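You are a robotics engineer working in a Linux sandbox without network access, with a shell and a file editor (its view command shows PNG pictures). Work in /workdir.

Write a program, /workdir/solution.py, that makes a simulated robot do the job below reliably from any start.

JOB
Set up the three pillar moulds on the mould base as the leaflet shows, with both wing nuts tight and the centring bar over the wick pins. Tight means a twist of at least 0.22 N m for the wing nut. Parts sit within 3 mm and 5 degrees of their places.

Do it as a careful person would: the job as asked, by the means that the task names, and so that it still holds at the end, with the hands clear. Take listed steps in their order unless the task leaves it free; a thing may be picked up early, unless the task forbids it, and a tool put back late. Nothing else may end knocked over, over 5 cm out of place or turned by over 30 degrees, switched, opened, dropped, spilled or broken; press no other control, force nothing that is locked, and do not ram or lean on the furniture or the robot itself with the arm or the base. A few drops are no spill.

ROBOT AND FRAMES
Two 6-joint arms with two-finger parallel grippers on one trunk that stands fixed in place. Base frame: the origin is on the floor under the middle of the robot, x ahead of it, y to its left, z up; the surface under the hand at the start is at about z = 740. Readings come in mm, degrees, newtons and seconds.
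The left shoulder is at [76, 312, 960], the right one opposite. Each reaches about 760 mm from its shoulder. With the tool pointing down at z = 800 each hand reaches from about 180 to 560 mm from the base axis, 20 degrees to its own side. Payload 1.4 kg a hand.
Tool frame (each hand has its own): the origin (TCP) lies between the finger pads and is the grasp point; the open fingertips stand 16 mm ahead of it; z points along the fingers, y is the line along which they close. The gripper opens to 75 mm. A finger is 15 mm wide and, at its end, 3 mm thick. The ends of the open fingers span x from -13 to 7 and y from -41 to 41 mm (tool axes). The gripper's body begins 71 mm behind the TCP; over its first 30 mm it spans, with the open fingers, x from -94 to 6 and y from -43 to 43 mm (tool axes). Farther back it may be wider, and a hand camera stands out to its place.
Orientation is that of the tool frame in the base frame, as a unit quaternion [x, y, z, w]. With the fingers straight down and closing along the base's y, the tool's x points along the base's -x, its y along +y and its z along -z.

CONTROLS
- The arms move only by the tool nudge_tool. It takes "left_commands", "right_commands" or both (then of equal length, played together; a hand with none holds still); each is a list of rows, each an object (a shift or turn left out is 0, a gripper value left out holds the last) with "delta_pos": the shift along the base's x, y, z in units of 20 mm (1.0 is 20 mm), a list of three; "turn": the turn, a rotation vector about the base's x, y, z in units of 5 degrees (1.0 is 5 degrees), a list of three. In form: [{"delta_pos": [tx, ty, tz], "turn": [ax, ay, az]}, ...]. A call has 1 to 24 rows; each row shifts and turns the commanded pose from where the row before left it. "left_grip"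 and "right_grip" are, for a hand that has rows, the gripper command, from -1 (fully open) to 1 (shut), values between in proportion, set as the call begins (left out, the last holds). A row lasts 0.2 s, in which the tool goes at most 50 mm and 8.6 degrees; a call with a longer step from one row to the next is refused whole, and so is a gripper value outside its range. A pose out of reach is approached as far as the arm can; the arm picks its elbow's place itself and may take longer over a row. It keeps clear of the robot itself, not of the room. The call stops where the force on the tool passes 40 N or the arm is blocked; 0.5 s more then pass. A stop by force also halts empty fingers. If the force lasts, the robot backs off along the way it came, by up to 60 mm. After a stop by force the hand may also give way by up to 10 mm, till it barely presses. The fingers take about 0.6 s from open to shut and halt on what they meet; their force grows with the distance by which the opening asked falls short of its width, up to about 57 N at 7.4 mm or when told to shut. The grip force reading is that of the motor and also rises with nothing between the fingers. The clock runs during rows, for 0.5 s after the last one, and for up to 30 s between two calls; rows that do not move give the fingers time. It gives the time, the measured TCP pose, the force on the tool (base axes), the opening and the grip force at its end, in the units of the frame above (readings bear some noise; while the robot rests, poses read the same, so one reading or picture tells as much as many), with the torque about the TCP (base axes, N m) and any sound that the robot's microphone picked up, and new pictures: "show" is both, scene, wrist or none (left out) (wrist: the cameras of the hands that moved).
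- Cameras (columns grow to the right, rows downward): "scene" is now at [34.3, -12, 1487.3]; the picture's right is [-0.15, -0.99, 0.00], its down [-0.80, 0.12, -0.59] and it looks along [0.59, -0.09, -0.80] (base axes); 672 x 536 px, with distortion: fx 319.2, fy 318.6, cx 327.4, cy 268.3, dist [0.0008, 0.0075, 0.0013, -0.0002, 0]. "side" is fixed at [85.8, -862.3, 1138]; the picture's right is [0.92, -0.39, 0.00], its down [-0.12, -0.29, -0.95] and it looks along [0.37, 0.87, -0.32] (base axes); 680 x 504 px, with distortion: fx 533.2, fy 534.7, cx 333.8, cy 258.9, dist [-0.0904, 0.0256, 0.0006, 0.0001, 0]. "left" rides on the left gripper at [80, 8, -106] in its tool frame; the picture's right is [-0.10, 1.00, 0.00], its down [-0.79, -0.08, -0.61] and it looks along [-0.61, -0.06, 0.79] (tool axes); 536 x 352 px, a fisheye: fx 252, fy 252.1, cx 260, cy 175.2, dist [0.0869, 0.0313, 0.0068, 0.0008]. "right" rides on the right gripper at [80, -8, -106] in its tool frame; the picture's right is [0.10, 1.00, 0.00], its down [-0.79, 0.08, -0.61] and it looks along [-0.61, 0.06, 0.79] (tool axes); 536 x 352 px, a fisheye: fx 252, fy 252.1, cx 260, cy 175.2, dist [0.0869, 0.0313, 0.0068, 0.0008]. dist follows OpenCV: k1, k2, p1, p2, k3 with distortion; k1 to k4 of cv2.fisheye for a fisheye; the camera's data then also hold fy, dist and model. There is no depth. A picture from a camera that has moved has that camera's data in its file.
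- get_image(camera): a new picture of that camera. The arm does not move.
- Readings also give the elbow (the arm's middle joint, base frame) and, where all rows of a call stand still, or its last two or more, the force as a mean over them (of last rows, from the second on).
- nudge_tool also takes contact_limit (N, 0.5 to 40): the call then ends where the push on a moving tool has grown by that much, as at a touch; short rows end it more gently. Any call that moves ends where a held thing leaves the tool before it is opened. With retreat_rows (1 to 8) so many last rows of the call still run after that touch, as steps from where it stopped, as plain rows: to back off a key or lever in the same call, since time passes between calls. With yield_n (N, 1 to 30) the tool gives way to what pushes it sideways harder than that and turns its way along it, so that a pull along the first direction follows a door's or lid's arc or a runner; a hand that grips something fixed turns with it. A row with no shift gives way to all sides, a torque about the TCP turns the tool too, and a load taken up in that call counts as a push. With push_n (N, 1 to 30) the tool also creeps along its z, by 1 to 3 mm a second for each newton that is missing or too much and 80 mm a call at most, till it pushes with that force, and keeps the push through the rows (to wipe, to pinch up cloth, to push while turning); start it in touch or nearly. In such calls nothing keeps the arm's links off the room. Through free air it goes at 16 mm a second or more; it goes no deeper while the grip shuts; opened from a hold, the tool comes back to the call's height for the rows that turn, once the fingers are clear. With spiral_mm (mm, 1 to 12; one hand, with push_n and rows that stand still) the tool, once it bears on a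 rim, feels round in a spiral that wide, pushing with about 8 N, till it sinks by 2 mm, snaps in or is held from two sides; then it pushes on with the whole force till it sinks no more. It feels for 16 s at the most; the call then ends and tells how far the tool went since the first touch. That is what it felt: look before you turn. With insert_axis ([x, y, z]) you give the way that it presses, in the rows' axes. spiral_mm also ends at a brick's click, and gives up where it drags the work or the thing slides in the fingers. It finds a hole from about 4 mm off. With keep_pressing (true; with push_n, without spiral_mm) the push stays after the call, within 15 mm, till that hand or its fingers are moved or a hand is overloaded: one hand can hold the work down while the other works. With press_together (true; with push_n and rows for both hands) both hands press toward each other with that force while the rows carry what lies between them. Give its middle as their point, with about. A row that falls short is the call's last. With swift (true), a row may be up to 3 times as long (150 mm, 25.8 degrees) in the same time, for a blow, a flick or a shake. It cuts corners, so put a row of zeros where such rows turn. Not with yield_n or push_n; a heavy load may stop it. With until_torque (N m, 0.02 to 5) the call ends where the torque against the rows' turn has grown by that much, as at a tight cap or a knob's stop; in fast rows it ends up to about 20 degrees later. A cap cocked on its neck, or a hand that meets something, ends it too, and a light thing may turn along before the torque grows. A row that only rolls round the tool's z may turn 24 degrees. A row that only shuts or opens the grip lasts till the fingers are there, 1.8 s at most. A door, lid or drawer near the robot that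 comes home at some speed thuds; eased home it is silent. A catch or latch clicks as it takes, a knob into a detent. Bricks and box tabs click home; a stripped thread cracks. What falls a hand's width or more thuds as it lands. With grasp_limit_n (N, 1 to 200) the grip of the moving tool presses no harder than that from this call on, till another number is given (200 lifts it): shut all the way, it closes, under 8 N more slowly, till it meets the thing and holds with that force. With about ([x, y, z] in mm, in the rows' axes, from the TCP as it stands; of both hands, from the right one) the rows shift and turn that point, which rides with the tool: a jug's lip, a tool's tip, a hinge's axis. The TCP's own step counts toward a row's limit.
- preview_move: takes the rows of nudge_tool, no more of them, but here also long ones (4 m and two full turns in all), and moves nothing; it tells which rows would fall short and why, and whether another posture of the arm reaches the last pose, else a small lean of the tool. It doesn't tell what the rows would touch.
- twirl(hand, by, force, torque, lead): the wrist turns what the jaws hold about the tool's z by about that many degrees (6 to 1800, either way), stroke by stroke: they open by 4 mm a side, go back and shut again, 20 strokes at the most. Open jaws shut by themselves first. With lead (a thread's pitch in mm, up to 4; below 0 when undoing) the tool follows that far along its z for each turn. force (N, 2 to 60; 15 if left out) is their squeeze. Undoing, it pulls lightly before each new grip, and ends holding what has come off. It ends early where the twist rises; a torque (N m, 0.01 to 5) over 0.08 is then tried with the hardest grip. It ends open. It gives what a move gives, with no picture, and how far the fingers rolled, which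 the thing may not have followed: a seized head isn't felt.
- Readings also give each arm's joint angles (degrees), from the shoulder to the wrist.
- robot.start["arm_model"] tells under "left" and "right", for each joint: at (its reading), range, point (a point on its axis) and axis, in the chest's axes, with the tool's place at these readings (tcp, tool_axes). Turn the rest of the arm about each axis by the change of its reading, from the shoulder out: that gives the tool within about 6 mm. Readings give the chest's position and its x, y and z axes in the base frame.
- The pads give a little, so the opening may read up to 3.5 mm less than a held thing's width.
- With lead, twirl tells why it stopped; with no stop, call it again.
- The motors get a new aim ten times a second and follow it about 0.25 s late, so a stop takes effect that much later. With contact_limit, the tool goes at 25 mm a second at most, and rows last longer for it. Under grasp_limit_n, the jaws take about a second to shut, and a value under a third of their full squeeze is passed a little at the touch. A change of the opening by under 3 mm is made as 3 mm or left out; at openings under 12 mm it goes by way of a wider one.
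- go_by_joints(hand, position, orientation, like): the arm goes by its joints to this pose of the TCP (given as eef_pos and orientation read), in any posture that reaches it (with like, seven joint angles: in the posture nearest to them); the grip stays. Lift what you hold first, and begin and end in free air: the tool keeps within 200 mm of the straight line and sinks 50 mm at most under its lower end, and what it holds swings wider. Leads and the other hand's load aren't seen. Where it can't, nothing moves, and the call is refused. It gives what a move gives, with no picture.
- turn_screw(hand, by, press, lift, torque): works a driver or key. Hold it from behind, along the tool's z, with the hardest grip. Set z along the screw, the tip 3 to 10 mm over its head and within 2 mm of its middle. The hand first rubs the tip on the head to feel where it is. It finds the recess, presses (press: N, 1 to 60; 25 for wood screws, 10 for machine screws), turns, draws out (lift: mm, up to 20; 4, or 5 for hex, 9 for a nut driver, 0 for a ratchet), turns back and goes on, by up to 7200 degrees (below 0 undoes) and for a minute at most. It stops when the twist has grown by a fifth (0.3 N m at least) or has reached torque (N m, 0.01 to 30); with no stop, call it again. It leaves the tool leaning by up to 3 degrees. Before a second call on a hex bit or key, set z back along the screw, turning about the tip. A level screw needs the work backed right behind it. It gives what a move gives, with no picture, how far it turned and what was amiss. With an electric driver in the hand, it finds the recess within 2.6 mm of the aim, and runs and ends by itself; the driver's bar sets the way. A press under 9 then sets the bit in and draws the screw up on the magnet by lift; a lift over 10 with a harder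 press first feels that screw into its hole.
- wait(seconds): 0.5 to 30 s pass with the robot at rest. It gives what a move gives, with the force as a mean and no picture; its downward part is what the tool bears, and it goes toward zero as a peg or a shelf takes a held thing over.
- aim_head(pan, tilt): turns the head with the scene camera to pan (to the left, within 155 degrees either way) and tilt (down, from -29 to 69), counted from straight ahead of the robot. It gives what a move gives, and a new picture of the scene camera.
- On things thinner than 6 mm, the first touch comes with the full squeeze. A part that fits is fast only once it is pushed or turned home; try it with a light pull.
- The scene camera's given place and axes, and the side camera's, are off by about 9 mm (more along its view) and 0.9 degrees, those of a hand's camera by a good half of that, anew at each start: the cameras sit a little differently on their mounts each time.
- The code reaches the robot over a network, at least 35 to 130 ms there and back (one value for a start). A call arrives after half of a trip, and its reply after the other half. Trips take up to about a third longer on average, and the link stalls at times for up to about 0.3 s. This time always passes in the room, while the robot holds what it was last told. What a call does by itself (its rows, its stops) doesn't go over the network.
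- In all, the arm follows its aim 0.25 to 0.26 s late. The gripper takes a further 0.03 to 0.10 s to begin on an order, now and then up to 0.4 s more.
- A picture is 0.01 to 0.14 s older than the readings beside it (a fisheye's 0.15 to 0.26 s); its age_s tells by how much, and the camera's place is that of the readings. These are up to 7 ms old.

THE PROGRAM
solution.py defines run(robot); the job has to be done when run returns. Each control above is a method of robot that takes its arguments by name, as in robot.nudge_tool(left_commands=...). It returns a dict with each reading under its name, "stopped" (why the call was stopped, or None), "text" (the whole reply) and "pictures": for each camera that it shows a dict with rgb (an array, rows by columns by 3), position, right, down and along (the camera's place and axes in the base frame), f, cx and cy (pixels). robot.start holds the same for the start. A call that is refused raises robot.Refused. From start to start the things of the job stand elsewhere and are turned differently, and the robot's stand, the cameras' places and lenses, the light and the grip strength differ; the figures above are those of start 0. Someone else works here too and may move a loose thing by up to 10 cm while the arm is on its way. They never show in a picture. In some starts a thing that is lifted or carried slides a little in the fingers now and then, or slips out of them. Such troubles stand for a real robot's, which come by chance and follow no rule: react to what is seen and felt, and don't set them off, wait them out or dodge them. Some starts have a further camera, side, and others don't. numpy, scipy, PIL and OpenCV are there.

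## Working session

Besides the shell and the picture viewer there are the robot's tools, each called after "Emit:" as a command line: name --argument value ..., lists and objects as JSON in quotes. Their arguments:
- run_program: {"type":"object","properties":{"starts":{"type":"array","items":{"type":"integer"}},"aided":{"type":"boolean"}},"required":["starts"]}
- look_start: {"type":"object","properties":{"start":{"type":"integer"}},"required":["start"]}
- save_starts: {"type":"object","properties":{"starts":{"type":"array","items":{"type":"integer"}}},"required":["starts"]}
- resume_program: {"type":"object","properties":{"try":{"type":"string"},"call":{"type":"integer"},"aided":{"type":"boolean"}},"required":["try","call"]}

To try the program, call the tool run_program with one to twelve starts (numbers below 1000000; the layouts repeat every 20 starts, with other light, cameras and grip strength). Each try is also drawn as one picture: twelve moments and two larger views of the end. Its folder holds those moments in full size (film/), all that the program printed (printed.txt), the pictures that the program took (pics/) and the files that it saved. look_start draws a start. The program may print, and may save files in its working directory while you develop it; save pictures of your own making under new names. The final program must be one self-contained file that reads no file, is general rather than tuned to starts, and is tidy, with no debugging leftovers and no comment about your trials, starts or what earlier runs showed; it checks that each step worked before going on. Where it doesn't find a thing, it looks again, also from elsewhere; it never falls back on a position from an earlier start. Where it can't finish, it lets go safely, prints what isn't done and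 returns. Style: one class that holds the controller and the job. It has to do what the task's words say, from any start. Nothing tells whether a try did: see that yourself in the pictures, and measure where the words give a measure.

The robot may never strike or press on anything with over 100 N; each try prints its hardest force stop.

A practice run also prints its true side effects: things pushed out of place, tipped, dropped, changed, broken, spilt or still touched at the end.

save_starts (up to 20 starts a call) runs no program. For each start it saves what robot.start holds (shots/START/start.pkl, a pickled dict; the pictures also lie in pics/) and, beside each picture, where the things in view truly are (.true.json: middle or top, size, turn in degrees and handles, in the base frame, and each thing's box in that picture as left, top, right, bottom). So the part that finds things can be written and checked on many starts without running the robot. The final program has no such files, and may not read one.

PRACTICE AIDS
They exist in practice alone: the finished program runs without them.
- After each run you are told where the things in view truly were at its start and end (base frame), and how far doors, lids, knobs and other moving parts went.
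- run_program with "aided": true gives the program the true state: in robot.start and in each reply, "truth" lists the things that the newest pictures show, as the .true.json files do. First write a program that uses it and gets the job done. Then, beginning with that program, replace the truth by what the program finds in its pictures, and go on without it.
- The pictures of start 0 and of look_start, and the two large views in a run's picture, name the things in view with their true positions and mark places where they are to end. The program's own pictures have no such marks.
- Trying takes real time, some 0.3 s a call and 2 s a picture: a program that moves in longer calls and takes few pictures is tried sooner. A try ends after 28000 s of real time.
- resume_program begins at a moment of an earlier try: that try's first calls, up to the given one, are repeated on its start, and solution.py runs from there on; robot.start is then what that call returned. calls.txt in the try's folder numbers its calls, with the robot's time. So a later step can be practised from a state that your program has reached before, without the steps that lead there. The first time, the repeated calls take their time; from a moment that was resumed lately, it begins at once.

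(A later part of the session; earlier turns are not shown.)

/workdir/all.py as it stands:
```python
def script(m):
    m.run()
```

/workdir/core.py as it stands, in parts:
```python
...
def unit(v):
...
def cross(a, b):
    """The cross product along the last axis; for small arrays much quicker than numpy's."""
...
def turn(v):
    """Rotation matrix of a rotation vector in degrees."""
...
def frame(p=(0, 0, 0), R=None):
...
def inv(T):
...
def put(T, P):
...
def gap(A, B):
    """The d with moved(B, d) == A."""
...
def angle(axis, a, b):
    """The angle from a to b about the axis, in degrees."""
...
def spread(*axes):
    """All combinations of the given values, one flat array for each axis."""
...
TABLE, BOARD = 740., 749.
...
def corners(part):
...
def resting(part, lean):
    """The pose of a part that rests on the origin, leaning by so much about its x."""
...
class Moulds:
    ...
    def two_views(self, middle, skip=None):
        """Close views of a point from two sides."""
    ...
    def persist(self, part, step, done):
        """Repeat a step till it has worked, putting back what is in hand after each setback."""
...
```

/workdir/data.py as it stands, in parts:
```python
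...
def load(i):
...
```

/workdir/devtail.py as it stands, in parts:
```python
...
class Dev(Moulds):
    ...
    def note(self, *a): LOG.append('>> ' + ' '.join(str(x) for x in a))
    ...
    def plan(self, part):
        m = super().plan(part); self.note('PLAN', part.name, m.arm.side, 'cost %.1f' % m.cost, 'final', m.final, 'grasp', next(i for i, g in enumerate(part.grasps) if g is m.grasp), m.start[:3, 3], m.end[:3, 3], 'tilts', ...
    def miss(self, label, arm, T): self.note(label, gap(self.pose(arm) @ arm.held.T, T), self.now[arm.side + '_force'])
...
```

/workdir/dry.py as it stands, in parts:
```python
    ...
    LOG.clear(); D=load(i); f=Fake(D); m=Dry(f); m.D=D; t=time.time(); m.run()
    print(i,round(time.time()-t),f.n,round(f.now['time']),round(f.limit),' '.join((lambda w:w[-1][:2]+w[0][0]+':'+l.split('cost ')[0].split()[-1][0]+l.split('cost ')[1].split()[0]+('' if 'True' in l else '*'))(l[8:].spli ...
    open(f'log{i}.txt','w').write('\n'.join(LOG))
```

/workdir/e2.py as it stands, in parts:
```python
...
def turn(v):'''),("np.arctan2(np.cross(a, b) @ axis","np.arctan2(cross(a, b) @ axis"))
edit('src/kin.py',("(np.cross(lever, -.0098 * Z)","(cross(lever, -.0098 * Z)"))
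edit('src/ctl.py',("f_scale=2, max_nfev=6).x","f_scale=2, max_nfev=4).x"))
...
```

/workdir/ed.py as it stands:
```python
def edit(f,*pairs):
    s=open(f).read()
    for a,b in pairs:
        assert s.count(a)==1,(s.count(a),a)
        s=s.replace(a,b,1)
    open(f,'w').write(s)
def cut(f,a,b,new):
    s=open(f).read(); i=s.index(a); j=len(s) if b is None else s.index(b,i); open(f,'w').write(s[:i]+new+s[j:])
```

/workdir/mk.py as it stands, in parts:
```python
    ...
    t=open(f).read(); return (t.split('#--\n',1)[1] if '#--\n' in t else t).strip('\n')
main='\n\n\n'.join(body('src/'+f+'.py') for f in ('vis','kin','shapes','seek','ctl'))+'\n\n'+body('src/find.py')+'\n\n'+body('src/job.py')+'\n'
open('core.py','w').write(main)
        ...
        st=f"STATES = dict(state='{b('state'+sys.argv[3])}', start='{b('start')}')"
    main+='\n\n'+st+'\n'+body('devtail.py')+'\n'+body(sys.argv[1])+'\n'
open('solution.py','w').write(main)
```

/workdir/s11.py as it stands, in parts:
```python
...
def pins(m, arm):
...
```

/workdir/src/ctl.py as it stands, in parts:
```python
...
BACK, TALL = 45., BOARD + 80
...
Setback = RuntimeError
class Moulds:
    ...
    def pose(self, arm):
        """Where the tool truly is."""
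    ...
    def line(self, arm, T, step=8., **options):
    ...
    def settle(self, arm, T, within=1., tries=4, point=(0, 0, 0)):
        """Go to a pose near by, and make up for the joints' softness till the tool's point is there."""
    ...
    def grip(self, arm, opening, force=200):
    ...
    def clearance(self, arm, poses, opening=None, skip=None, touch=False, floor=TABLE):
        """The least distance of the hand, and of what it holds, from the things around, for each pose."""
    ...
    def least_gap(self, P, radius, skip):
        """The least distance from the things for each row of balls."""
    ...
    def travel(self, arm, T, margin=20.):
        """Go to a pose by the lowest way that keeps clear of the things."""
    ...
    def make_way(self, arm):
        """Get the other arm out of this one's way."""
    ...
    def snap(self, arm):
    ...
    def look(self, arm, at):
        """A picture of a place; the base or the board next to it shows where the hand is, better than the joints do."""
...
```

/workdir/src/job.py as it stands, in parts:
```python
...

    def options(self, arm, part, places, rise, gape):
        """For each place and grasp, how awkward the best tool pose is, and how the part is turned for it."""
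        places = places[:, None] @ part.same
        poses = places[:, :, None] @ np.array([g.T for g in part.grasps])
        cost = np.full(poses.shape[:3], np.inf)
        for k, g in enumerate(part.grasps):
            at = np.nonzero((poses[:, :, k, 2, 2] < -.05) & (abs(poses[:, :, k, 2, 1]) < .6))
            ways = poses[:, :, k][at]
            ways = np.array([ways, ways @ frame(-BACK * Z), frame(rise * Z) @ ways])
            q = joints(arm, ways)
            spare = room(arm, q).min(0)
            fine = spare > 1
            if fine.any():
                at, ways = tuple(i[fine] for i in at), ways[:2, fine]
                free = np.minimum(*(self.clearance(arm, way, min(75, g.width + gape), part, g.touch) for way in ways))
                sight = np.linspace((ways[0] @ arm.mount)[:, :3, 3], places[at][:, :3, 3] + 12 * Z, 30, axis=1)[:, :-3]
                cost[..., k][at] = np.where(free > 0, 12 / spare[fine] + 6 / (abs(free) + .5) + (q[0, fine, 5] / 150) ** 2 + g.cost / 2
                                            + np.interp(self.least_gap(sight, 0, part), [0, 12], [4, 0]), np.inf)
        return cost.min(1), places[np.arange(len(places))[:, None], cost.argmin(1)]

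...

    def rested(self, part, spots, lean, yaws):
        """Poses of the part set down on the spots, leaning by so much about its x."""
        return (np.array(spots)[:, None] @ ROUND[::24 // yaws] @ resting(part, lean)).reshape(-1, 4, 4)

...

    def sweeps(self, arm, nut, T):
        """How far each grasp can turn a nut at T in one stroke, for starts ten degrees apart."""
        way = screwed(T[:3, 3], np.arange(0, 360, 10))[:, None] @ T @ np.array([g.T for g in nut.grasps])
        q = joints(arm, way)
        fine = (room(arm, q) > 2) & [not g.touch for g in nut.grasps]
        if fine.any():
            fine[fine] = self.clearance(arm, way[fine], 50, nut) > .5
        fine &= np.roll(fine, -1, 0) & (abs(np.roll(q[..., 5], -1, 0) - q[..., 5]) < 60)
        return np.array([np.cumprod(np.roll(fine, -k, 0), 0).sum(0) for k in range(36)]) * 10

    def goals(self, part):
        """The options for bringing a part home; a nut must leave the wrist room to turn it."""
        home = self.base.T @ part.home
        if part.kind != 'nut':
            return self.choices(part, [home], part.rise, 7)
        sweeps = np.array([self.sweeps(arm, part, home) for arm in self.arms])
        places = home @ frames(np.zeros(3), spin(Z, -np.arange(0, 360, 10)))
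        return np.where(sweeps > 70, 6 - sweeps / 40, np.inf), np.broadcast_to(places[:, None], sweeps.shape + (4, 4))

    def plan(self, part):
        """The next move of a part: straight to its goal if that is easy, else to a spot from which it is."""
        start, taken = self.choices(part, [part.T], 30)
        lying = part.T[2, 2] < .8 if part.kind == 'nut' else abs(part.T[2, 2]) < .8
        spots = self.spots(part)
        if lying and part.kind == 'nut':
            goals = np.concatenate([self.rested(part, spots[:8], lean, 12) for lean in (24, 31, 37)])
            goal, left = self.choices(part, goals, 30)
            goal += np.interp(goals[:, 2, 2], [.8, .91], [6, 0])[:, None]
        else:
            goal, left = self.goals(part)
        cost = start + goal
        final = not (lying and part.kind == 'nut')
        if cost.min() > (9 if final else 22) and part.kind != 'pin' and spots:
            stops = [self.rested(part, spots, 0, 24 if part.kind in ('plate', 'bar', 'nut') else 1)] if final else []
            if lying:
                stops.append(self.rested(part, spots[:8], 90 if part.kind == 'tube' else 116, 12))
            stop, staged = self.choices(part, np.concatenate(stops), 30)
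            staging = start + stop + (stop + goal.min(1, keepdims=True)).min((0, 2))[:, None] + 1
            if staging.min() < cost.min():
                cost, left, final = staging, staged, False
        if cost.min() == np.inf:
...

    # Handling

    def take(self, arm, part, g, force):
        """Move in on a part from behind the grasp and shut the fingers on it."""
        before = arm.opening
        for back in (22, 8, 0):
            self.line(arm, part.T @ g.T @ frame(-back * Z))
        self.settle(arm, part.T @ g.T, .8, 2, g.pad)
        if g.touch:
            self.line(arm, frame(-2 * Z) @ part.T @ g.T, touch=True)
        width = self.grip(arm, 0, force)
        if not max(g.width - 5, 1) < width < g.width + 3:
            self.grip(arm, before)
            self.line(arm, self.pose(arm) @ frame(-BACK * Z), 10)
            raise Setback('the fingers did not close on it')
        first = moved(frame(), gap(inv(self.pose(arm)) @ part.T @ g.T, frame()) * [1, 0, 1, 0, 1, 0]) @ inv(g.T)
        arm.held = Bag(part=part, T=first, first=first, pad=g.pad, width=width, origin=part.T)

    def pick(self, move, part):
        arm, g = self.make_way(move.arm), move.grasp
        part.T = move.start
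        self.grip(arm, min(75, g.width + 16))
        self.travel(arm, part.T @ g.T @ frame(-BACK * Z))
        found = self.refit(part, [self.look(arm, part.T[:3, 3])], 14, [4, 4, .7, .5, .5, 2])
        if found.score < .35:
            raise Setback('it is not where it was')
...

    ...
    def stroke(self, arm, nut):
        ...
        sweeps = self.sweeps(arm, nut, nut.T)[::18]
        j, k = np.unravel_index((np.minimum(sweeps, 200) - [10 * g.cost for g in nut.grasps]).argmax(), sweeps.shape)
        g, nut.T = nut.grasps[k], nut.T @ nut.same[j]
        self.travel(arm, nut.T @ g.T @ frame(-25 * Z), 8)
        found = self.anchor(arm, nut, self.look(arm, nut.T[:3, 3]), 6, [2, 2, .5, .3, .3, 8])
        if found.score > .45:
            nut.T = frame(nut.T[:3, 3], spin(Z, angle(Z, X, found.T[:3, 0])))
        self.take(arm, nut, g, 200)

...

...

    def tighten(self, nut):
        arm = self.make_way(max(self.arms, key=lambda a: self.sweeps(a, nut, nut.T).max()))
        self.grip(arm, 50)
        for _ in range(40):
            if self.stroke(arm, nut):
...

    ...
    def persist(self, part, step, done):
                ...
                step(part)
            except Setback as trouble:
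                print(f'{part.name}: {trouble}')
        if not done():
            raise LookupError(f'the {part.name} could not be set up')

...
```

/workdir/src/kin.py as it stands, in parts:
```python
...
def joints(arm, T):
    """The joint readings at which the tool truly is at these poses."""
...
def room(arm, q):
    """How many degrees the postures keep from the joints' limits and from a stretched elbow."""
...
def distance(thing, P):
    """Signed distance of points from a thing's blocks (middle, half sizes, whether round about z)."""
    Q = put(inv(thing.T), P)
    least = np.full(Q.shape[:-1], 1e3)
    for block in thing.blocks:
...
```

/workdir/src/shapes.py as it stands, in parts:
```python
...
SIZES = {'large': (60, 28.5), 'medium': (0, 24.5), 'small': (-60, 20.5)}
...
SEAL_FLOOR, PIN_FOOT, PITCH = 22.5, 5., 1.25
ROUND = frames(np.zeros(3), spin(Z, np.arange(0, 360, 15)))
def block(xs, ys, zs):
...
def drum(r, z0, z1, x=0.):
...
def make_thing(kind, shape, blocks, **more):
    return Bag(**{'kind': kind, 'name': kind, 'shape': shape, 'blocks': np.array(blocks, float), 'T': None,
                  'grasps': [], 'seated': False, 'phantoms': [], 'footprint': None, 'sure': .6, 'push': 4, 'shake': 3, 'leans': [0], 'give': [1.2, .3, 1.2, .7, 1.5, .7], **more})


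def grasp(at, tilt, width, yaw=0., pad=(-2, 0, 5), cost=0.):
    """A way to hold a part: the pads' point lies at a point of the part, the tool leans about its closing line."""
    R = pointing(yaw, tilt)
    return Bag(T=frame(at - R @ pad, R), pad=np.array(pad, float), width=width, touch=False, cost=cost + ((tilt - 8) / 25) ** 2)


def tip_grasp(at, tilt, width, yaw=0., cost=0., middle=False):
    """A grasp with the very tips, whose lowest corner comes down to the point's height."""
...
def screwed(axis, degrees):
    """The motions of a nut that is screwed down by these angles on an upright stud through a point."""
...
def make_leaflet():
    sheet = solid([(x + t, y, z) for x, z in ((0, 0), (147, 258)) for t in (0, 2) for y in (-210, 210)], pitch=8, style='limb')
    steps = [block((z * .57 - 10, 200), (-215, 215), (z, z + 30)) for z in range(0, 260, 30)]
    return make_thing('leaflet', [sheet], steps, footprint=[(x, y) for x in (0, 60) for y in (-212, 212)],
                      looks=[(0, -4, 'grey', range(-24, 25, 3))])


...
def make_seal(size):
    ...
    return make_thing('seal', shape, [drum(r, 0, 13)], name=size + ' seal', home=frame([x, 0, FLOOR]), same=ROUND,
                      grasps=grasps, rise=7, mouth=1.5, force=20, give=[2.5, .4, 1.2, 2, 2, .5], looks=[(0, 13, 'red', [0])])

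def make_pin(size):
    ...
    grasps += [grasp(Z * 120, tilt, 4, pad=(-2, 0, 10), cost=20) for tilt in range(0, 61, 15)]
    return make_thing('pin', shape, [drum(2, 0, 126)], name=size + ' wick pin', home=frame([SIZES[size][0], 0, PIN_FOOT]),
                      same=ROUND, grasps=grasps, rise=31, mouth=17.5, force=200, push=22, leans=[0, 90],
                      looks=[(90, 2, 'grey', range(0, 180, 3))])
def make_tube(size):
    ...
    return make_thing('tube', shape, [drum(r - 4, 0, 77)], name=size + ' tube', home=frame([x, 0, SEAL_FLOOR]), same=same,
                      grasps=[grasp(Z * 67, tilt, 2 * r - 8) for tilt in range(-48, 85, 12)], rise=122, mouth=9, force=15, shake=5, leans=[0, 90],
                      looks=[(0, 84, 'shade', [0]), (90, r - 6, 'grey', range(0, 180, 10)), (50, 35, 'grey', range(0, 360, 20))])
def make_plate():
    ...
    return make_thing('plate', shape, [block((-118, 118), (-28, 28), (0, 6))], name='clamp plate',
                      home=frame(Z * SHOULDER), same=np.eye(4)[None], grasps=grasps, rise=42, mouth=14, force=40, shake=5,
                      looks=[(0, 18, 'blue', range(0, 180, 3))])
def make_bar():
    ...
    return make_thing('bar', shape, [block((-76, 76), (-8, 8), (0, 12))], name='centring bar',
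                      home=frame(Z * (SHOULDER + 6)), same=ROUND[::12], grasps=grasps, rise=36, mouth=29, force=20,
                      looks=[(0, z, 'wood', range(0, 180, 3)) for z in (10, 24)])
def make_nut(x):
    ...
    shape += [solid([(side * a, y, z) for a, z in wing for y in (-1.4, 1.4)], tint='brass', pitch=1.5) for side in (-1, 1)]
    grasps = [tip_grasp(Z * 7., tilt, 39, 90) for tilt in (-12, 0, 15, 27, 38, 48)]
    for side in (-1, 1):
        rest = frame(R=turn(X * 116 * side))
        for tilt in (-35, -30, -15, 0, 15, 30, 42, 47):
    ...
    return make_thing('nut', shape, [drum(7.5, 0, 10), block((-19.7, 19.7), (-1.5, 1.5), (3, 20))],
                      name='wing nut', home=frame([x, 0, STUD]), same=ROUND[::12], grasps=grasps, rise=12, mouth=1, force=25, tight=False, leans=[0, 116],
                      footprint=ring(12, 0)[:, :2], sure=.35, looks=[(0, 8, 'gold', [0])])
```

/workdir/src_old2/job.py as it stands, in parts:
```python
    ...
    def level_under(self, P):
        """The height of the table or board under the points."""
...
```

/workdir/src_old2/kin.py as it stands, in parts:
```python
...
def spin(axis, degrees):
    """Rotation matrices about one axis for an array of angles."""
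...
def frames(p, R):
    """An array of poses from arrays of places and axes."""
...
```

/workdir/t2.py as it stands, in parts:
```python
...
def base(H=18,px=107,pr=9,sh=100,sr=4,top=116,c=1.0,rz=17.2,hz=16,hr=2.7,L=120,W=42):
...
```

View /workdir/v/bar.png

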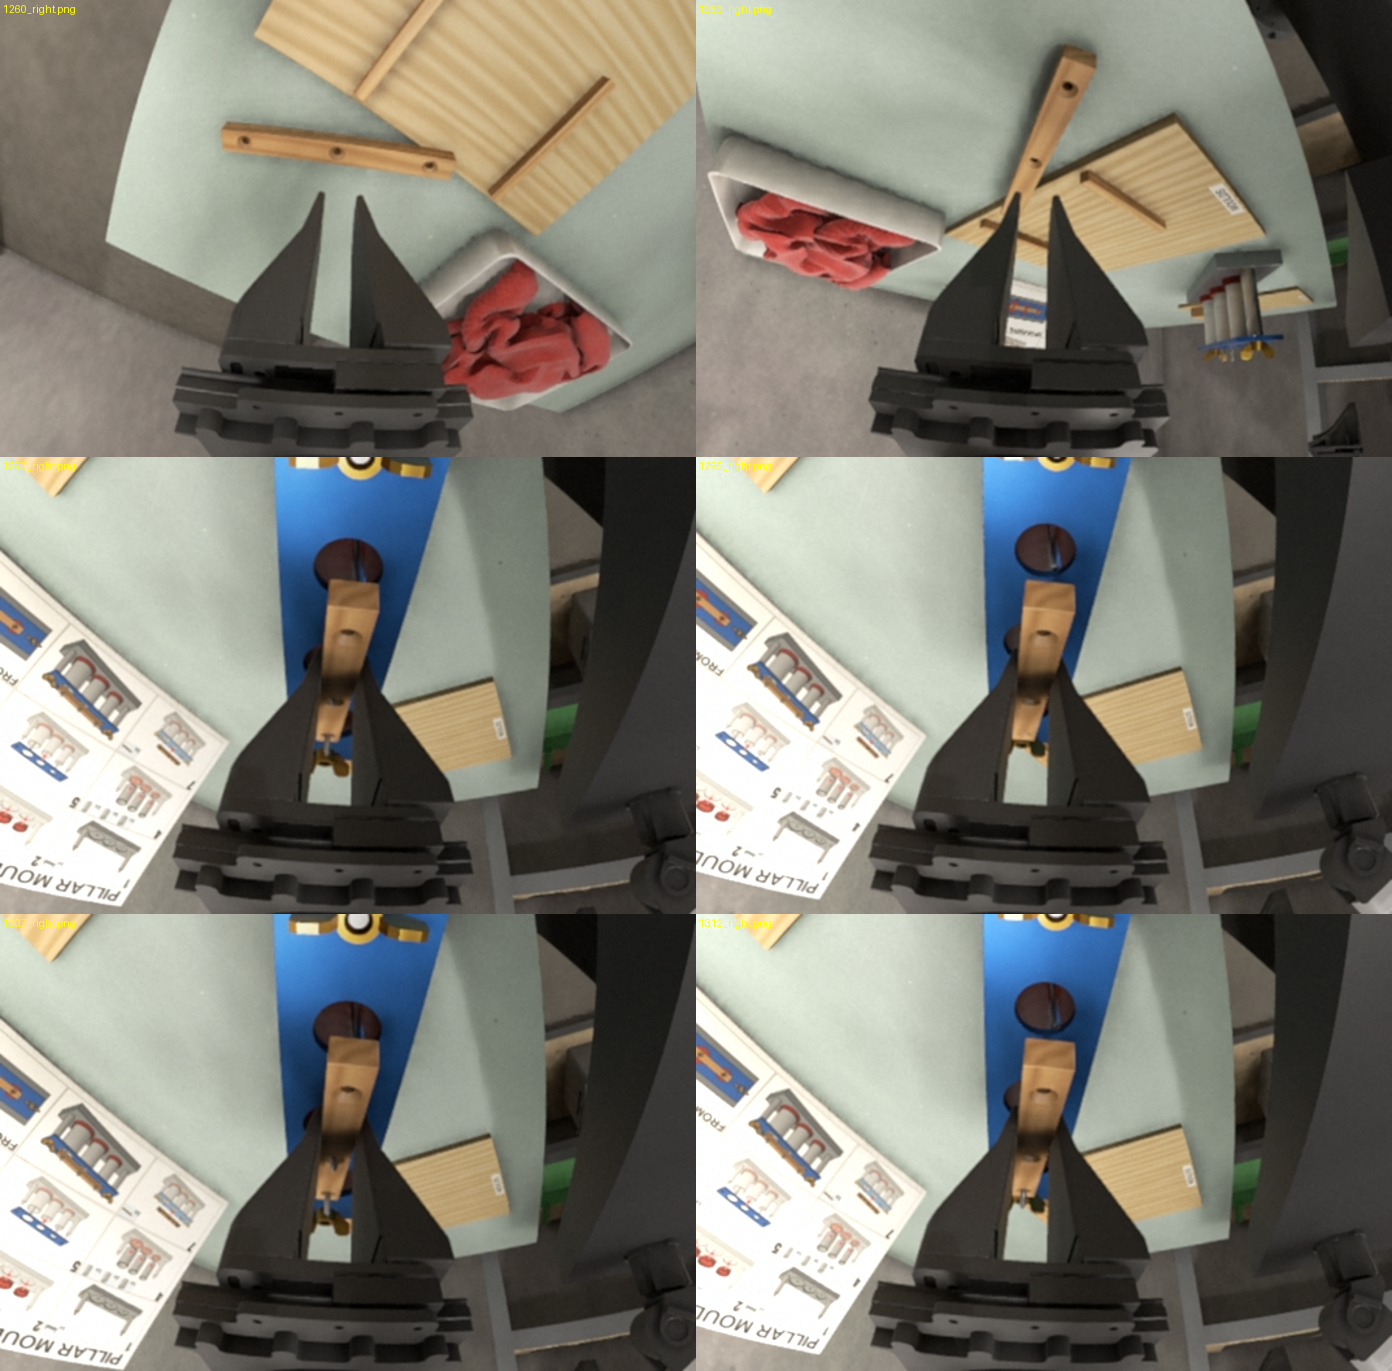

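```bash
cd /workdir; cp -r src src_old4; cat > e4.py <<'E'
from ed import *
cut('src/job.py',"    def options(self","    def rested(",'''    def awkwardness(self, arm, part, poses, opening, rise, touch):
        """The cost of working on a part with the tool at each pose; infinite where it is out of reach or meets something."""
        cost = np.full(len(poses), np.inf)
        at = np.flatnonzero((poses[:, 2, 2] < -.05) & (abs(poses[:, 2, 1]) < .6))
        ways = np.array([poses[at], poses[at] @ frame(-BACK * Z), frame(rise * Z) @ poses[at]])
        q = joints(arm, ways)
        spare = room(arm, q).min(0)
        fine = spare > 1
        if fine.any():
            free = np.minimum(*(self.clearance(arm, way, min(75, opening), part, touch) for way in ways[:2, fine]))
            sight = np.linspace((ways[0, fine] @ arm.mount)[:, :3, 3], ways[0, fine, :3, 3], 30, axis=1)[:, :-3]
            cost[at[fine]] = np.where(free > 0, 12 / spare[fine] + 6 / (abs(free) + .5) + (q[0, fine, 5] / 150) ** 2
                                      + np.interp(self.least_gap(sight, 0, part), [0, 12], [4, 0]), np.inf)
        return cost

    def choices(self, part, places, rise, gape=None, grasps=None):
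        """For each arm, place and grasp, how awkward the best tool pose is, and how the part is turned for it."""
        places = np.array(places)[:, None] @ part.same
        cost = np.array([[self.awkwardness(arm, part, (places @ g.T).reshape(-1, 4, 4), g.width + (gape or g.gape), rise, g.touch)
                          .reshape(places.shape[:2]) + g.cost / 2 for g in grasps or part.grasps] for arm in self.arms]).swapaxes(1, 2)
        return cost.min(3), places[np.arange(len(places))[:, None], cost.argmin(3)]

    def improvise(self, part, n=2500):
        """Rough grasps, drawn at random, for shifting a part that the proper ones do not reach."""
        found, draw = [], self.chance
        for ends, across, width in part.pinches:
            S = part.T @ part.same[draw.integers(len(part.same), size=n)]
            skew, along, depth = draw.normal(0, .12, (n, 3)), draw.uniform(-1, 1, n), draw.uniform(5, 14.5, n)
            y = unit(S[:, :3, :3] @ across + skew)
            z = unit(cross(y, cross(draw.normal(0, .8, (n, 3)) * [1, 1, 0] - Z, y)))
            R, pads = np.stack([cross(y, z), y, z], 2), np.outer(depth, Z) - 2 * X
            points = np.insert(np.mean(ends, 0) + np.outer(along, np.ptp(ends, axis=0) / 2), 3, 1, axis=1)
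            poses = frames((S @ points[..., None])[:, :3, 0] - (R @ pads[..., None])[..., 0], R)
            own = 30 * np.linalg.norm(skew, axis=1) + 4 * abs(along) + depth / 2
            for arm in self.arms:
                cost = own + np.maximum(*(self.awkwardness(arm, part, poses, width + gape, 30, part.flat) for gape in (0, 13)))
                found += [(cost[i], Bag(T=inv(part.T) @ poses[i], pad=pads[i], width=width, gape=13, touch=part.flat, cost=2 * own[i], rough=True))
                          for i in np.argsort(cost)[:8] if cost[i] < np.inf]
        return [g for _, g in sorted(found, key=lambda pair: pair[0])[:10]]

''')
cut('src/job.py',"    def sweeps(self","    # Handling",'''    def sweeps(self, arm, nut, T):
        """How far each grasp can turn a nut at T in one stroke, for starts ten degrees apart."""
        way = screwed(T[:3, 3], np.arange(0, 360, 10))[:, None] @ T @ np.array([g.T for g in nut.grasps])
        q = joints(arm, way)
        fine = (room(arm, q) > 2) & (room(arm, joints(arm, way @ frame(-25 * Z))) > 0) & [not g.touch for g in nut.grasps]
        if fine.any():
            fine[fine] = self.clearance(arm, way[fine], 50, nut) > .5
        fine &= np.roll(fine, -1, 0) & (abs(np.roll(q[..., 5], -1, 0) - q[..., 5]) < 60)
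        return np.array([np.cumprod(np.roll(fine, -k, 0), 0).sum(0) for k in range(36)]) * 10

    def goals(self, part):
        """The options for bringing a part home; a nut must leave the wrist room to turn it."""
        home = self.base.T @ part.home
        if part.kind != 'nut':
            return self.choices(part, [home], part.rise, 7)
        sweeps = np.array([self.sweeps(arm, part, home) for arm in self.arms])
        places = home @ frames(np.zeros(3), spin(Z, -np.arange(0, 360, 10)))
        cost = np.where(sweeps > 70, 6 - sweeps / 40 + [20 * (g.width < 30) for g in part.grasps], np.inf)
        return cost, np.broadcast_to(places[:, None], sweeps.shape + (4, 4))

    def plan(self, part):
        """The next move of a part: straight to its goal if that is easy, else to a spot from which it is."""
        def move(grasps, start, end, final):
            cost = start[0] + end[0]
            i, j, k = np.unravel_index(cost.argmin(), cost.shape)
            return Bag(cost=cost.min(), arm=self.arms[i], grasp=grasps[k], start=start[1][i, 0, k], end=end[1][i, j, k], final=final)
        start, spots = self.choices(part, [part.T], 30), self.spots(part)
        lying = part.T[2, 2] < .8 if part.kind == 'nut' else abs(part.T[2, 2]) < .8
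        final = not (lying and part.kind == 'nut')
        if final:
            goal = self.goals(part)
        else:
            goals = np.concatenate([self.rested(part, spots[:8], lean, 12) for lean in (24, 31, 37)])
            cost, poses = self.choices(part, goals, 30)
            goal = cost + np.interp(goals[:, 2, 2], [.8, .91], [6, 0])[:, None], poses
        moves = [move(part.grasps, start, goal, final)]
        stops = [self.rested(part, spots, 0, 24 if len(part.same) < 24 else 1)] if final and part.kind != 'pin' else []
        if lying:
            stops.append(self.rested(part, spots[:8], part.leans[-1], 12))
        if moves[0].cost > (9 if final else 22) and stops:
            stops = np.concatenate(stops)
            cost, poses = self.choices(part, stops, 30)
            onward = (cost + goal[0].min(1, keepdims=True)).min((0, 2))[:, None] + 1
            moves.append(move(part.grasps, start, (cost + onward, poses), False))
            rough = self.improvise(part) if min(m.cost for m in moves) > 35 or part.failures > 2 else []
            if rough:
                cost, poses = self.choices(part, stops, 30, grasps=rough)
                moves.append(move(rough, self.choices(part, [part.T], 30, grasps=rough), (cost + onward - 15, poses), False))
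        best = min(moves, key=lambda m: m.cost)
        if best.cost == np.inf:
            raise Setback('no grasp is in reach')
        return best

''')
edit('src/job.py',("self.grip(arm, min(75, g.width + 16))","self.grip(arm, min(75, g.width + g.gape))"),
("if not max(g.width - 5, 1) < width < g.width + 3:","if not max(g.width * (.3 if g.rough else 1) - 5, 1) < width < g.width + (8 if g.rough else 3):"),
("        g, nut.T = nut.grasps[k], nut.T @ nut.same[j]\n","        g, nut.T = nut.grasps[k], nut.T @ nut.same[j]\n        if not sweeps[j, k]:\n            raise Setback('no grasp is in reach')\n        if arm.opening < g.width + 9:\n            self.grip(arm, g.width + 11)\n"),
("        self.grip(arm, 50)\n",""),
("(np.minimum(sweeps, 200) - [10 * g.cost for g in nut.grasps]).argmax()","(np.minimum(sweeps, 200) / [1 + g.cost / 15 for g in nut.grasps]).argmax()"),
)
edit('src/shapes.py',("'seated': False, 'phantoms': [],","'seated': False, 'failures': 0, 'phantoms': [], 'pinches': [], 'flat': False,"),
("width=width, touch=False, cost","width=width, gape=16, touch=False, rough=False, cost"),
("""    steps = [block((z * .57 - 10, 200), (-215, 215), (z, z + 30)) for z in range(0, 260, 30)]
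    return make_thing('leaflet', [sheet], steps, footprint""","""    return make_thing('leaflet', [sheet], [block((-6, 200), (-215, 215), (-10, 305))], slope=turn(29.7 * Y), footprint"""),
("'kind': kind, 'name': kind,","'kind': kind, 'name': kind, 'slope': np.eye(3),"),
("grasps=grasps, rise=7, mouth=1.5,","pinches=[([(0, 0, 6)] * 2, Y, 2 * r)], grasps=grasps, rise=7, mouth=1.5,"),
("    return make_thing('pin', shape, [drum(2, 0, 126)], name=size + ' wick pin', home=frame([SIZES[size][0], 0, PIN_FOOT]),\n                      same=ROUND,",
 """    lying = frame(R=turn(Y * 90))
    for tilt in (-45, -33, -22, 0):
        g = tip_grasp(put(lying, Z * 85) - 2 * Z, tilt, 4, 180, cost=16)
        g.T, g.touch = inv(lying) @ g.T, True
        grasps.append(g)
    return make_thing('pin', shape, [drum(2, 0, 126)], name=size + ' wick pin', home=frame([SIZES[size][0], 0, PIN_FOOT]),
                      pinches=[([Z * 30, Z * 96], Y, 4)], flat=True, same=np.r_[ROUND, ROUND @ frame(Z * 126, turn(X * 180))],"""),
("grasps=[grasp(Z * 67, tilt, 2 * r - 8) for tilt in range(-48, 85, 12)],","pinches=[([Z * 8, Z * 72], Y, 2 * r - 8)], grasps=[grasp(Z * 67, tilt, 2 * r - 8) for tilt in range(-48, 85, 12)],"),
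("same=np.eye(4)[None], grasps=grasps,","same=np.array([np.eye(4), frame(Z * 6, turn(X * 180))]), pinches=[([(-100, 0, 3), (100, 0, 3)], Y, 56)], flat=True, grasps=grasps,"),
("same=ROUND[::12], grasps=grasps, rise=36,","same=ROUND[::12], pinches=[([(-68, 0, 6), (68, 0, 6)], Y, 16)], grasps=grasps, rise=36,"),
("    grasps = [tip_grasp(Z * 7., tilt, 39, 90) for tilt in (-12, 0, 15, 27, 38, 48)]\n","    grasps = [tip_grasp(Z * 7., tilt, 39, 90) for tilt in (-12, 0, 15, 27, 38, 48)]\n    grasps += [tip_grasp(Z * 3., tilt, 14, cost=8, middle=True) for tilt in (0, 15, 27, 38)]\n"),
("same=ROUND[::12], grasps=grasps, rise=12,","same=ROUND[::12], pinches=[([Z * 13, Z * 16], X, 39), ([Z * 8] * 2, Z, 19), ([Z * 4] * 2, Y, 14)], flat=True, grasps=grasps, rise=12,"),
)
edit('src/kin.py',("    Q = put(inv(thing.T), P)\n","    Q = (P - thing.T[:3, 3]) @ (thing.T[:3, :3] @ thing.slope)\n"))
edit('src/job.py',("            except Setback as trouble:\n                print(","            except Setback as trouble:\n                part.failures += 1\n                print("))
edit('devtail.py',("next(i for i, g in enumerate(part.grasps) if g is m.grasp)","next((i for i, g in enumerate(part.grasps) if g is m.grasp), f'rough{m.grasp.width}/{m.grasp.pad[2]:.0f}')"))
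edit('dry.py',("else '*')","else 'R' if 'rough' in l else '*')"))
E
python e4.py; python mk.py all.py; (python dry.py 5 7 9 2>&1 | uniq -c | cut -c1-350)& python dry.py 10 12 16 2>&1 | uniq -c | cut -c1-350; wait
```

```text
      1 Traceback (most recent call last):
      1   File "/workdir/dry.py", line 50, in <module>
      1     LOG.clear(); D=load(i); f=Fake(D); m=Dry(f); m.D=D; t=time.time(); m.run()
      1                                                                        ~~~~~^^
      1   File "/workdir/solution.py", line 1649, in run
      1     step()
      1     ~~~~^^
      1   File "/workdir/solution.py", line 1635, in assemble
      1     self.persist(part, self.install, lambda: part.seated)
      1     ~~~~~~~~~~~~^^^^^^^^^^^^^^^^^^^^^^^^^^^^^^^^^^^^^^^^^
      1   File "/workdir/solution.py", line 1736, in persist
      1     super().persist(part, wrapped, done); self.mark(part.name)
      1     ~~~~~~~~~~~~~~~^^^^^^^^^^^^^^^^^^^^^
      1   File "/workdir/solution.py", line 1619, in persist
      1     step(part)
      1     ~~~~^^^^^^
      1   File "/workdir/solution.py", line 1734, in wrapped
      1     try: step(p)
      1          ~~~~^^^
      1   File "/workdir/solution.py", line 1526, in install
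      1     move = self.plan(part)
      1   File "/workdir/solution.py", line 1714, in plan
      1     m = super().plan(part); self.note('PLAN', part.name, m.arm.side, 'cost %.1f' % m.cost, 'final', m.final, 'grasp', next((i for i, g in enumerate(part.grasps) if g is m.grasp), f'rough{m.grasp.width}/{m.grasp.pad[2]:.0f}'), m.start[:3, 3], m.end[:3, 3], 'tilts', 180 - tilt_of(m.start @ m.grasp.T), 180 - tilt_of(m.end @ m.grasp.T), tilt_of
      1   File "/workdir/solution.py", line 1352, in plan
      1     stops = [self.rested(part, spots, 0, 24 if len(part.same) < 24 else 1)] if final and part.kind != 'pin' else []
      1              ~~~~~~~~~~~^^^^^^^^^^^^^^^^^^^^^^^^^^^^^^^^^^^^^^^^^^^^^^^^^^
      1   File "/workdir/solution.py", line 1292, in rested
      1     return (np.array(spots)[:, None] @ ROUND[::24 // yaws] @ resting(part, lean)).reshape(-1, 4, 4)
      1             ~~~~~~~~~~~~~~~~~~~~~~~~~^~~~~~~~~~~~~~~~~~~~~
      1 ValueError: matmul: Input operand 1 has a mismatch in its core dimension 0, with gufunc signature (n?,k),(k,m?)->(n?,m?) (size 4 is different from 1)
      1 Traceback (most recent call last):
      1   File "/workdir/dry.py", line 50, in <module>
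      1     LOG.clear(); D=load(i); f=Fake(D); m=Dry(f); m.D=D; t=time.time(); m.run()
      1                                                                        ~~~~~^^
      1   File "/workdir/solution.py", line 1649, in run
      1     step()
      1     ~~~~^^
      1   File "/workdir/solution.py", line 1635, in assemble
      1     self.persist(part, self.install, lambda: part.seated)
      1     ~~~~~~~~~~~~^^^^^^^^^^^^^^^^^^^^^^^^^^^^^^^^^^^^^^^^^
      1   File "/workdir/solution.py", line 1736, in persist
      1     super().persist(part, wrapped, done); self.mark(part.name)
      1     ~~~~~~~~~~~~~~~^^^^^^^^^^^^^^^^^^^^^
      1   File "/workdir/solution.py", line 1619, in persist
      1     step(part)
      1     ~~~~^^^^^^
      1   File "/workdir/solution.py", line 1734, in wrapped
      1     try: step(p)
      1          ~~~~^^^
      1   File "/workdir/solution.py", line 1526, in install
      1     move = self.plan(part)
      1   File "/workdir/solution.py", line 1714, in plan
      1     m = super().plan(part); self.note('PLAN', part.name, m.arm.side, 'cost %.1f' % m.cost, 'final', m.final, 'grasp', next((i for i, g in enumerate(part.grasps) if g is m.grasp), f'rough{m.grasp.width}/{m.grasp.pad[2]:.0f}'), m.start[:3, 3], m.end[:3, 3], 'tilts', 180 - tilt_of(m.start @ m.grasp.T), 180 - tilt_of(m.end @ m.grasp.T), tilt_of
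      1   File "/workdir/solution.py", line 1352, in plan
      1     stops = [self.rested(part, spots, 0, 24 if len(part.same) < 24 else 1)] if final and part.kind != 'pin' else []
      1              ~~~~~~~~~~~^^^^^^^^^^^^^^^^^^^^^^^^^^^^^^^^^^^^^^^^^^^^^^^^^^
      1   File "/workdir/solution.py", line 1292, in rested
      1     return (np.array(spots)[:, None] @ ROUND[::24 // yaws] @ resting(part, lean)).reshape(-1, 4, 4)
      1             ~~~~~~~~~~~~~~~~~~~~~~~~~^~~~~~~~~~~~~~~~~~~~~
      1 ValueError: matmul: Input operand 1 has a mismatch in its core dimension 0, with gufunc signature (n?,k),(k,m?)->(n?,m?) (size 4 is different from 1)
```

```bash
cd /workdir; cat > e5.py <<'E'
from ed import *
cut('src/job.py',"    def rested(self","    def sweeps(self",'''    def rested(self, part, lean, yaws, count):
        """Poses of the part, leaning by so much about its x, on free and level spots between it and the base."""
        ends = np.array([board.T[:3, 3] for board in self.boards])
        x, y = spread(ends[:, 0].mean() + np.arange(-100, 131, 23), np.arange(ends[1, 1] - 85, ends[0, 1] + 86, 23))
        P = np.c_[x, y, self.level_under(np.c_[x, y, x])]
        P = P[(P[:, 2] <= BOARD) & (self.least_gap((P + 45 * Z)[:, None], 0, part) > 35)]
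        P = P[np.argsort(np.linalg.norm(P - part.T[:3, 3], axis=1) + np.linalg.norm(P - self.base.T[:3, 3], axis=1))]
        turns = ROUND[::24 // yaws] @ resting(part, lean)
        half = np.ptp(put(turns[0], corners(part)), axis=0) / 2 + 8
        outline = np.column_stack(spread(*(np.linspace(-h, h, 2 + int(h / 8)) for h in half[:2]), [15])) @ ROUND[::24 // yaws, :3, :3].swapaxes(1, 2)
        chosen, poses = [], np.zeros((0, 4, 4))
        for p in P:
            if len(chosen) < count and all(np.linalg.norm(p - c) > 55 for c in chosen):
                level = (self.level_under((outline + p).reshape(-1, 3)) == p[2]).reshape(yaws, -1).all(1)
                fine = level & (self.least_gap(outline + p, 0, part) > 14)
                chosen, poses = chosen + [p] * int(fine.any()), np.r_[poses, frame(p) @ turns[fine]]
        return poses

''')
edit('src/job.py',("start, spots = self.choices(part, [part.T], 30), self.spots(part)","start = self.choices(part, [part.T], 30)"),
("self.rested(part, spots[:8], lean, 12) for","self.rested(part, lean, 12, 8) for"),
("""        stops = [self.rested(part, spots, 0, 24 if len(part.same) < 24 else 1)] if final and part.kind != 'pin' else []
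        if lying:
            stops.append(self.rested(part, spots[:8], part.leans[-1], 12))
        if moves[0].cost > (9 if final else 22) and stops:
            stops = np.concatenate(stops)
""","""        stops = np.zeros((0, 4, 4))
        if moves[0].cost > (9 if final else 22) or part.failures > 2:
            if final and part.kind != 'pin':
                stops = self.rested(part, 0, 24 if len(part.same) < 24 else 1, 16)
            if lying:
                stops = np.r_[stops, self.rested(part, part.leans[-1], 12, 8)]
        if len(stops):
"""))
E
python e5.py; python mk.py all.py; (python dry.py 5 7 9 17 2>&1 | uniq -c | cut -c1-350 |tail -12)& python dry.py 10 12 16 19 2>&1 | uniq -c | cut -c1-350|tail -12; wait
```

```text
      1 The moulds are set up.
      1 5 23 549 872 0 sel:l2.4 sem:l2.1 ses:r2.5 pil:l1.4 pim:l1.2 pis:l2.1 tul:r2.0 tum:l1.7 tus:l21.1* tus:l7.6 plc:r3.7 nuw:r7.9* nuw:r3.8 nuw:r1.8 bac:r3.7
      1 The moulds are set up.
      1 7 28 597 963 0 sel:r2.8 sem:l2.7 ses:l3.3 pil:l1.6 pim:l1.7 pis:l1.7 tul:r3.5 tum:l6.8 tus:l10.5* tus:r1.5 plc:r4.1 nuw:r12.2* nuw:r2.4 nuw:r13.2* nuw:r1.3 bac:r22.6R bac:r4.2
      1 The moulds are set up.
      1 9 29 617 1010 0 sel:r3.2 sem:r2.1 ses:r2.4 pil:r2.9 pim:r3.2 pis:r4.8 tul:r1.8 tum:r4.7 tus:l14.6R tus:r10.1 plc:r4.2 nuw:r19.4* nuw:r9.8* nuw:r2.9 nuw:r15.1* nuw:r10.0* nuw:r1.2 bac:r3.1
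      1 The moulds are set up.
      1 17 22 541 836 -14 sel:l3.5 sem:l4.3 ses:l3.0 pil:l2.1 pim:l1.7 pis:l1.6 tul:l7.9 tum:l3.0 tus:l1.9 plc:r14.5 nuw:r9.7* nuw:r1.7 nuw:r11.4* nuw:r5.8 bac:r4.8
      1 The moulds are set up.
      1 10 28 616 1015 0 sel:r2.2 sem:r2.7 ses:r4.0 pil:r3.6 pim:l2.7 pis:l2.8 tul:l32.6R tul:r3.5 tum:l9.7 tus:r2.4 plc:r5.6 nuw:r13.6* nuw:r9.7* nuw:r1.6 nuw:r24.4R nuw:r9.8* nuw:r2.5 bac:r5.2
      1 The moulds are set up.
      1 12 24 594 960 -14 sel:r3.5 sem:r2.3 ses:l3.7 pil:r2.4 pim:r3.6 pis:l2.8 tul:r2.9 tum:l11.8* tum:r1.7 tus:r1.7 plc:r5.1 nuw:r13.0* nuw:r7.0* nuw:r1.6 nuw:r9.9* nuw:r5.1 bac:r4.5
      1 The moulds are set up.
      1 16 38 630 1026 0 sel:l2.5 sem:r2.2 ses:r2.7 pil:l1.3 pim:l1.2 pis:l1.6 tul:l10.8* tul:l1.8 tum:l1.7 tus:l9.9* tus:r1.7 plc:r4.0 nuw:r14.8* nuw:l10.7* nuw:r3.7 nuw:r19.6R nuw:r9.5* nuw:r1.6 bac:r4.8
      1 The moulds are set up.
      1 19 33 625 994 -6 sel:l3.0 sem:l2.6 ses:l2.8 pil:l1.5 pim:l1.4 pis:l1.5 tul:l2.3 tum:l13.2* tum:l1.7 tus:l14.3* tus:l1.6 plc:r17.2 nuw:r11.2* nuw:r7.1* nuw:r1.6 nuw:r11.7* nuw:l8.0* nuw:l4.2 bac:r5.9
```

```bash
cd /workdir; cat > e6.py <<'E'
from ed import *
edit('src/job.py',("def awkwardness(self, arm, part, poses, opening, rise, touch):","def awkwardness(self, arm, part, poses, aims, opening, rise, touch):"),
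("ways[0, fine, :3, 3], 30, axis=1)","aims[at[fine]], 30, axis=1)"),
("""        cost = np.array([[self.awkwardness(arm, part, (places @ g.T).reshape(-1, 4, 4), g.width""","""        aims = places[..., :3, 3].reshape(-1, 3) + 12 * Z
        cost = np.array([[self.awkwardness(arm, part, (places @ g.T).reshape(-1, 4, 4), aims, g.width"""),
("self.awkwardness(arm, part, poses, width + gape, 30, part.flat)","self.awkwardness(arm, part, poses, poses[:, :3, 3], width + gape, 30, part.flat)"))
E
python e6.py; python mk.py all.py; python - <<'E'
import pickle
S=pickle.load(open('/workdir/runs/032_start3/snaps.pkl','rb'))
s=[s for s in S if s['n']==360][0]
for t in s['truth']:
    if t['name'] in('wick pin','large seal','medium seal','small seal','mould base'): print(t)
E
awk '/MARK small seal/{f=1} /MARK large wick/{f=0} f' runs/032_start3/log.txt | grep -v "fit#" | tail -32 | cut -c1-150
```

```text
{'name': 'mould base', 'centre': [484.0, -177.0, 798.0], 'size': [240.0, 84.0, 116.0], 'yaw': 148.0, 'tilt': 0, 'foot_top_z': [740.0, 856.0]}
{'name': 'small seal', 'centre': [535.0, -209.0, 766.0], 'size': [41.0, 41.0, 13.0], 'yaw': -33.0, 'tilt': 3, 'foot_top_z': [759.0, 774.0]}
{'name': 'wick pin', 'centre': [535.0, -205.0, 808.0], 'size': [4.0, 4.0, 126.0], 'yaw': -131.0, 'tilt': 4, 'foot_top_z': [745.0, 871.0]}
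{'name': 'medium seal', 'centre': [484.0, -177.0, 766.0], 'size': [49.0, 49.0, 13.0], 'yaw': 180.0, 'tilt': 0, 'foot_top_z': [759.0, 772.0]}
{'name': 'wick pin', 'centre': [483.0, -175.0, 808.0], 'size': [4.0, 4.0, 126.0], 'yaw': -69.0, 'tilt': 3, 'foot_top_z': [745.0, 871.0]}
{'name': 'large seal', 'centre': [433.0, -146.0, 765.0], 'size': [57.0, 57.0, 13.0], 'yaw': -35.0, 'tilt': 0, 'foot_top_z': [759.0, 772.0]}
{'name': 'wick pin', 'centre': [430.0, -145.0, 808.0], 'size': [4.0, 4.0, 126.0], 'yaw': 166.0, 'tilt': 4, 'foot_top_z': [745.0, 871.0]}
252 550.8 nudge l n5  [ 436.  -148.2  839.7] F[ 6.2 -5.3  0.6] o2.9 
>> press [ 0.7 -3.1 16.5 -1.2  0.1 -0. ] [6.2, -5.3, 0.6]
>> PUSH False [ 2.7 -0.9 16.5 -1.2  0.1  0.1] [6.2, -5.3, 0.6]
>>   is ([436.0, -145.0, 826.0], 160.0, 1)
254 552.4 nudge l n3  [ 432.9 -146.   840.9] F[-2.1  1.4 -1. ] o2.9 
255 553.6 nudge l n3  [ 431.5 -149.5  844.3] F[-1.8  0.4 -0.6] o2.9 
256 555.0 nudge l n3  [ 431.3 -150.1  845.7] F[-1.6  2.5 -1. ] o2.9 
>> hover [-0.  -0.  22.4  0.  -0.2 -0.2] [-1.6, 2.5, -1.0]
258 556.5 nudge l n3  [ 433.2 -149.6  845.7] F[ 0.7 -0.5 -0.5] o2.9 
259 557.7 nudge l n3  [ 433.6 -146.9  841.9] F[-0.2 -0.3 -0.1] o2.9 
260 559.0 nudge l n3  [ 433.6 -146.5  840.3] F[-0.8  0.3 -1. ] o2.9 
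261 560.2 nudge l n3  [ 435.9 -148.1  847.8] F[ 1.4 -1.5  1.1] o2.9 
>> hover [ 2.5 -0.7 24.7 -0.1 -0.2  0.2] [1.4, -1.5, 1.1]
262 562.3 nudge l n7  [ 434.4 -147.5  838.6] F[ 0.6 -0.5  3.1] o2.9 
263 564.2 nudge l n6  [ 433.4 -148.6  838.3] F[2.2 0.8 4.8] o2.9 
264 566.0 nudge l n6  [ 433.4 -148.7  837.6] F[-3.7  3.1  6.5] o2.9 
>> lower [-1.3 -2.6 14.6 -0.7  0.3 -0.2] [-3.7, 3.1, 6.5]
265 569.3 nudge l n13  [ 433.7 -147.3  837.9] F[-1.4  1.   3.7] o2.9 
266 572.5 nudge l n13  [ 433.4 -147.2  836.7] F[-1.9  1.3  6.6] o2.9 
267 575.8 nudge l n13  [ 432.9 -147.1  835.7] F[-1.9  0.8 10.8] o2.9 
268 579.0 nudge l n13  [ 431.9 -146.9  834.7] F[ 1.9 -0.4 12.8] o2.9 
269 582.3 nudge l n13  [ 430.8 -146.2  833.5] F[-1.7  1.9 16.3] o2.9 
270 585.5 nudge l n13  [ 430.1 -146.4  831.9] F[-2.1  0.9 17.5] o2.9 
271 588.8 nudge l n13  [ 429.1 -146.2  812.1] F[-0.1  0.2 17.7] o2.9 
272 590.5 nudge l n5  [ 431.8 -149.2  818. ] F[-1.  -0.6  1.3] o2.9 
>> press [-1.9 -1.4 -5.1 -0.2  0.1 -0.5] [-1.0, -0.6, 1.3]
>> PUSH True [-0.4 -0.2 -4.3 -0.2  0.1 -0.8] [-1.0, -0.6, 1.3]
>>   is ([432.0, -146.0, 808.0], 162.0, 1)
274 591.6 nudge l n1 {'left_grip': 0.6266666666666667, 'grasp_limit_n': 200} [ 430.1 -147.2  816. ] F[-0.3  1.3  0.7] o14.0 
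275 593.6 nudge l n7  [ 439.3 -112.1  840.5] F[ 0.3 -0.9 -0.2] o14.0 
>> SEAT large wick pin True ([445.0, -142.0, 809.0], -106, 0) ([430.0, -145.0, 808.0], 166.0, 4)
277 595.0 wait r n0 {'seconds': 0.5} [ 117.9 -398.9  989. ] F[-0.5  0.7  0. ] o14.8 
```

```bash
cd /workdir; cat > x4.py <<'E'
def script(m):
    bt = lambda: [t for t in m.truth if t['name'] == 'mould base']
    B = {}
    def lean(i):
        if bt(): B['b'] = bt()[0]
        b = B['b']; c = np.array(b['centre']) + turn(Z * angle(Z, X, m.base.T[:3, 0])) @ (X * m.pins[i].home[0, 3])
        L = [t for t in m.truth if t['name'] == 'wick pin' and np.linalg.norm((t['centre'] - c)[:2]) < 9]
        return (L[0]['tilt'], (L[0]['centre'] - c)[:2].round(1)) if L else None
    def show(label):
        print(label, *[lean(i) for i in range(3)], [t['tilt'] for t in m.truth if 'seal' in t['name'] and 'board' not in t['name']]); m.note(label)
    def comb(i, d, over=0.):
        pin = m.pins[i]; T = m.base.T @ pin.home; d = unit(np.r_[d, 0])
        best = []
        for arm in m.arms:
            for tilt in (0, 15, 30, 45):
                g = grasp(Z * 120, tilt, 4, pad=(-2, 0, 10)); poses = T @ ROUND @ g.T
                c = m.awkwardness(arm, pin, poses, poses[:, :3, 3], 26, 10, False) + 40 * (1 - abs(poses[:, :3, 1] @ d)) + tilt / 15
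                best.append((c.min(), arm, g, poses[c.argmin()]))
        _, arm, g, P = min(best, key=lambda b: b[0]); m.make_way(arm); P = frame(-over * d) @ P
        m.grip(arm, 26); m.travel(arm, P @ frame(-25 * Z), 10); m.look(arm, T[:3, 3])
        m.line(arm, P); m.settle(arm, P, .6, 4, g.pad); m.look(arm, T[:3, 3]); m.settle(arm, P, .6, 4, g.pad)
        e = gap(m.pose(arm), P)[:3] @ P[:3, 1]
        m.grip(arm, 5); m.snap(arm); show(f' shut {i} along {P[:2,1]} e{e:.1f} o{m.now[arm.side+"_opening"]}')
        m.grip(arm, 26); m.snap(arm); show(' open')
        m.line(arm, P @ frame(-30 * Z))
    def views(label):
        m.two_views(put(m.base.T, Z * 125)); m.two_views(put(m.base.T, Z * 125)); show(label)
    def straighten():
        for i in range(3):
            if lean(i) and lean(i)[0] > 1: comb(i, lean(i)[1])
    views('start'); straighten(); views('combed')
    for p in m.tubes: m.persist(p, m.install, lambda: p.seated)
    views('tubes'); straighten(); views('combed')
    m.persist(m.plate, m.install, lambda: m.plate.seated)
    views('plate')
E
python mk.py x4.py 032_start3 361
```

```text
(no output)
```

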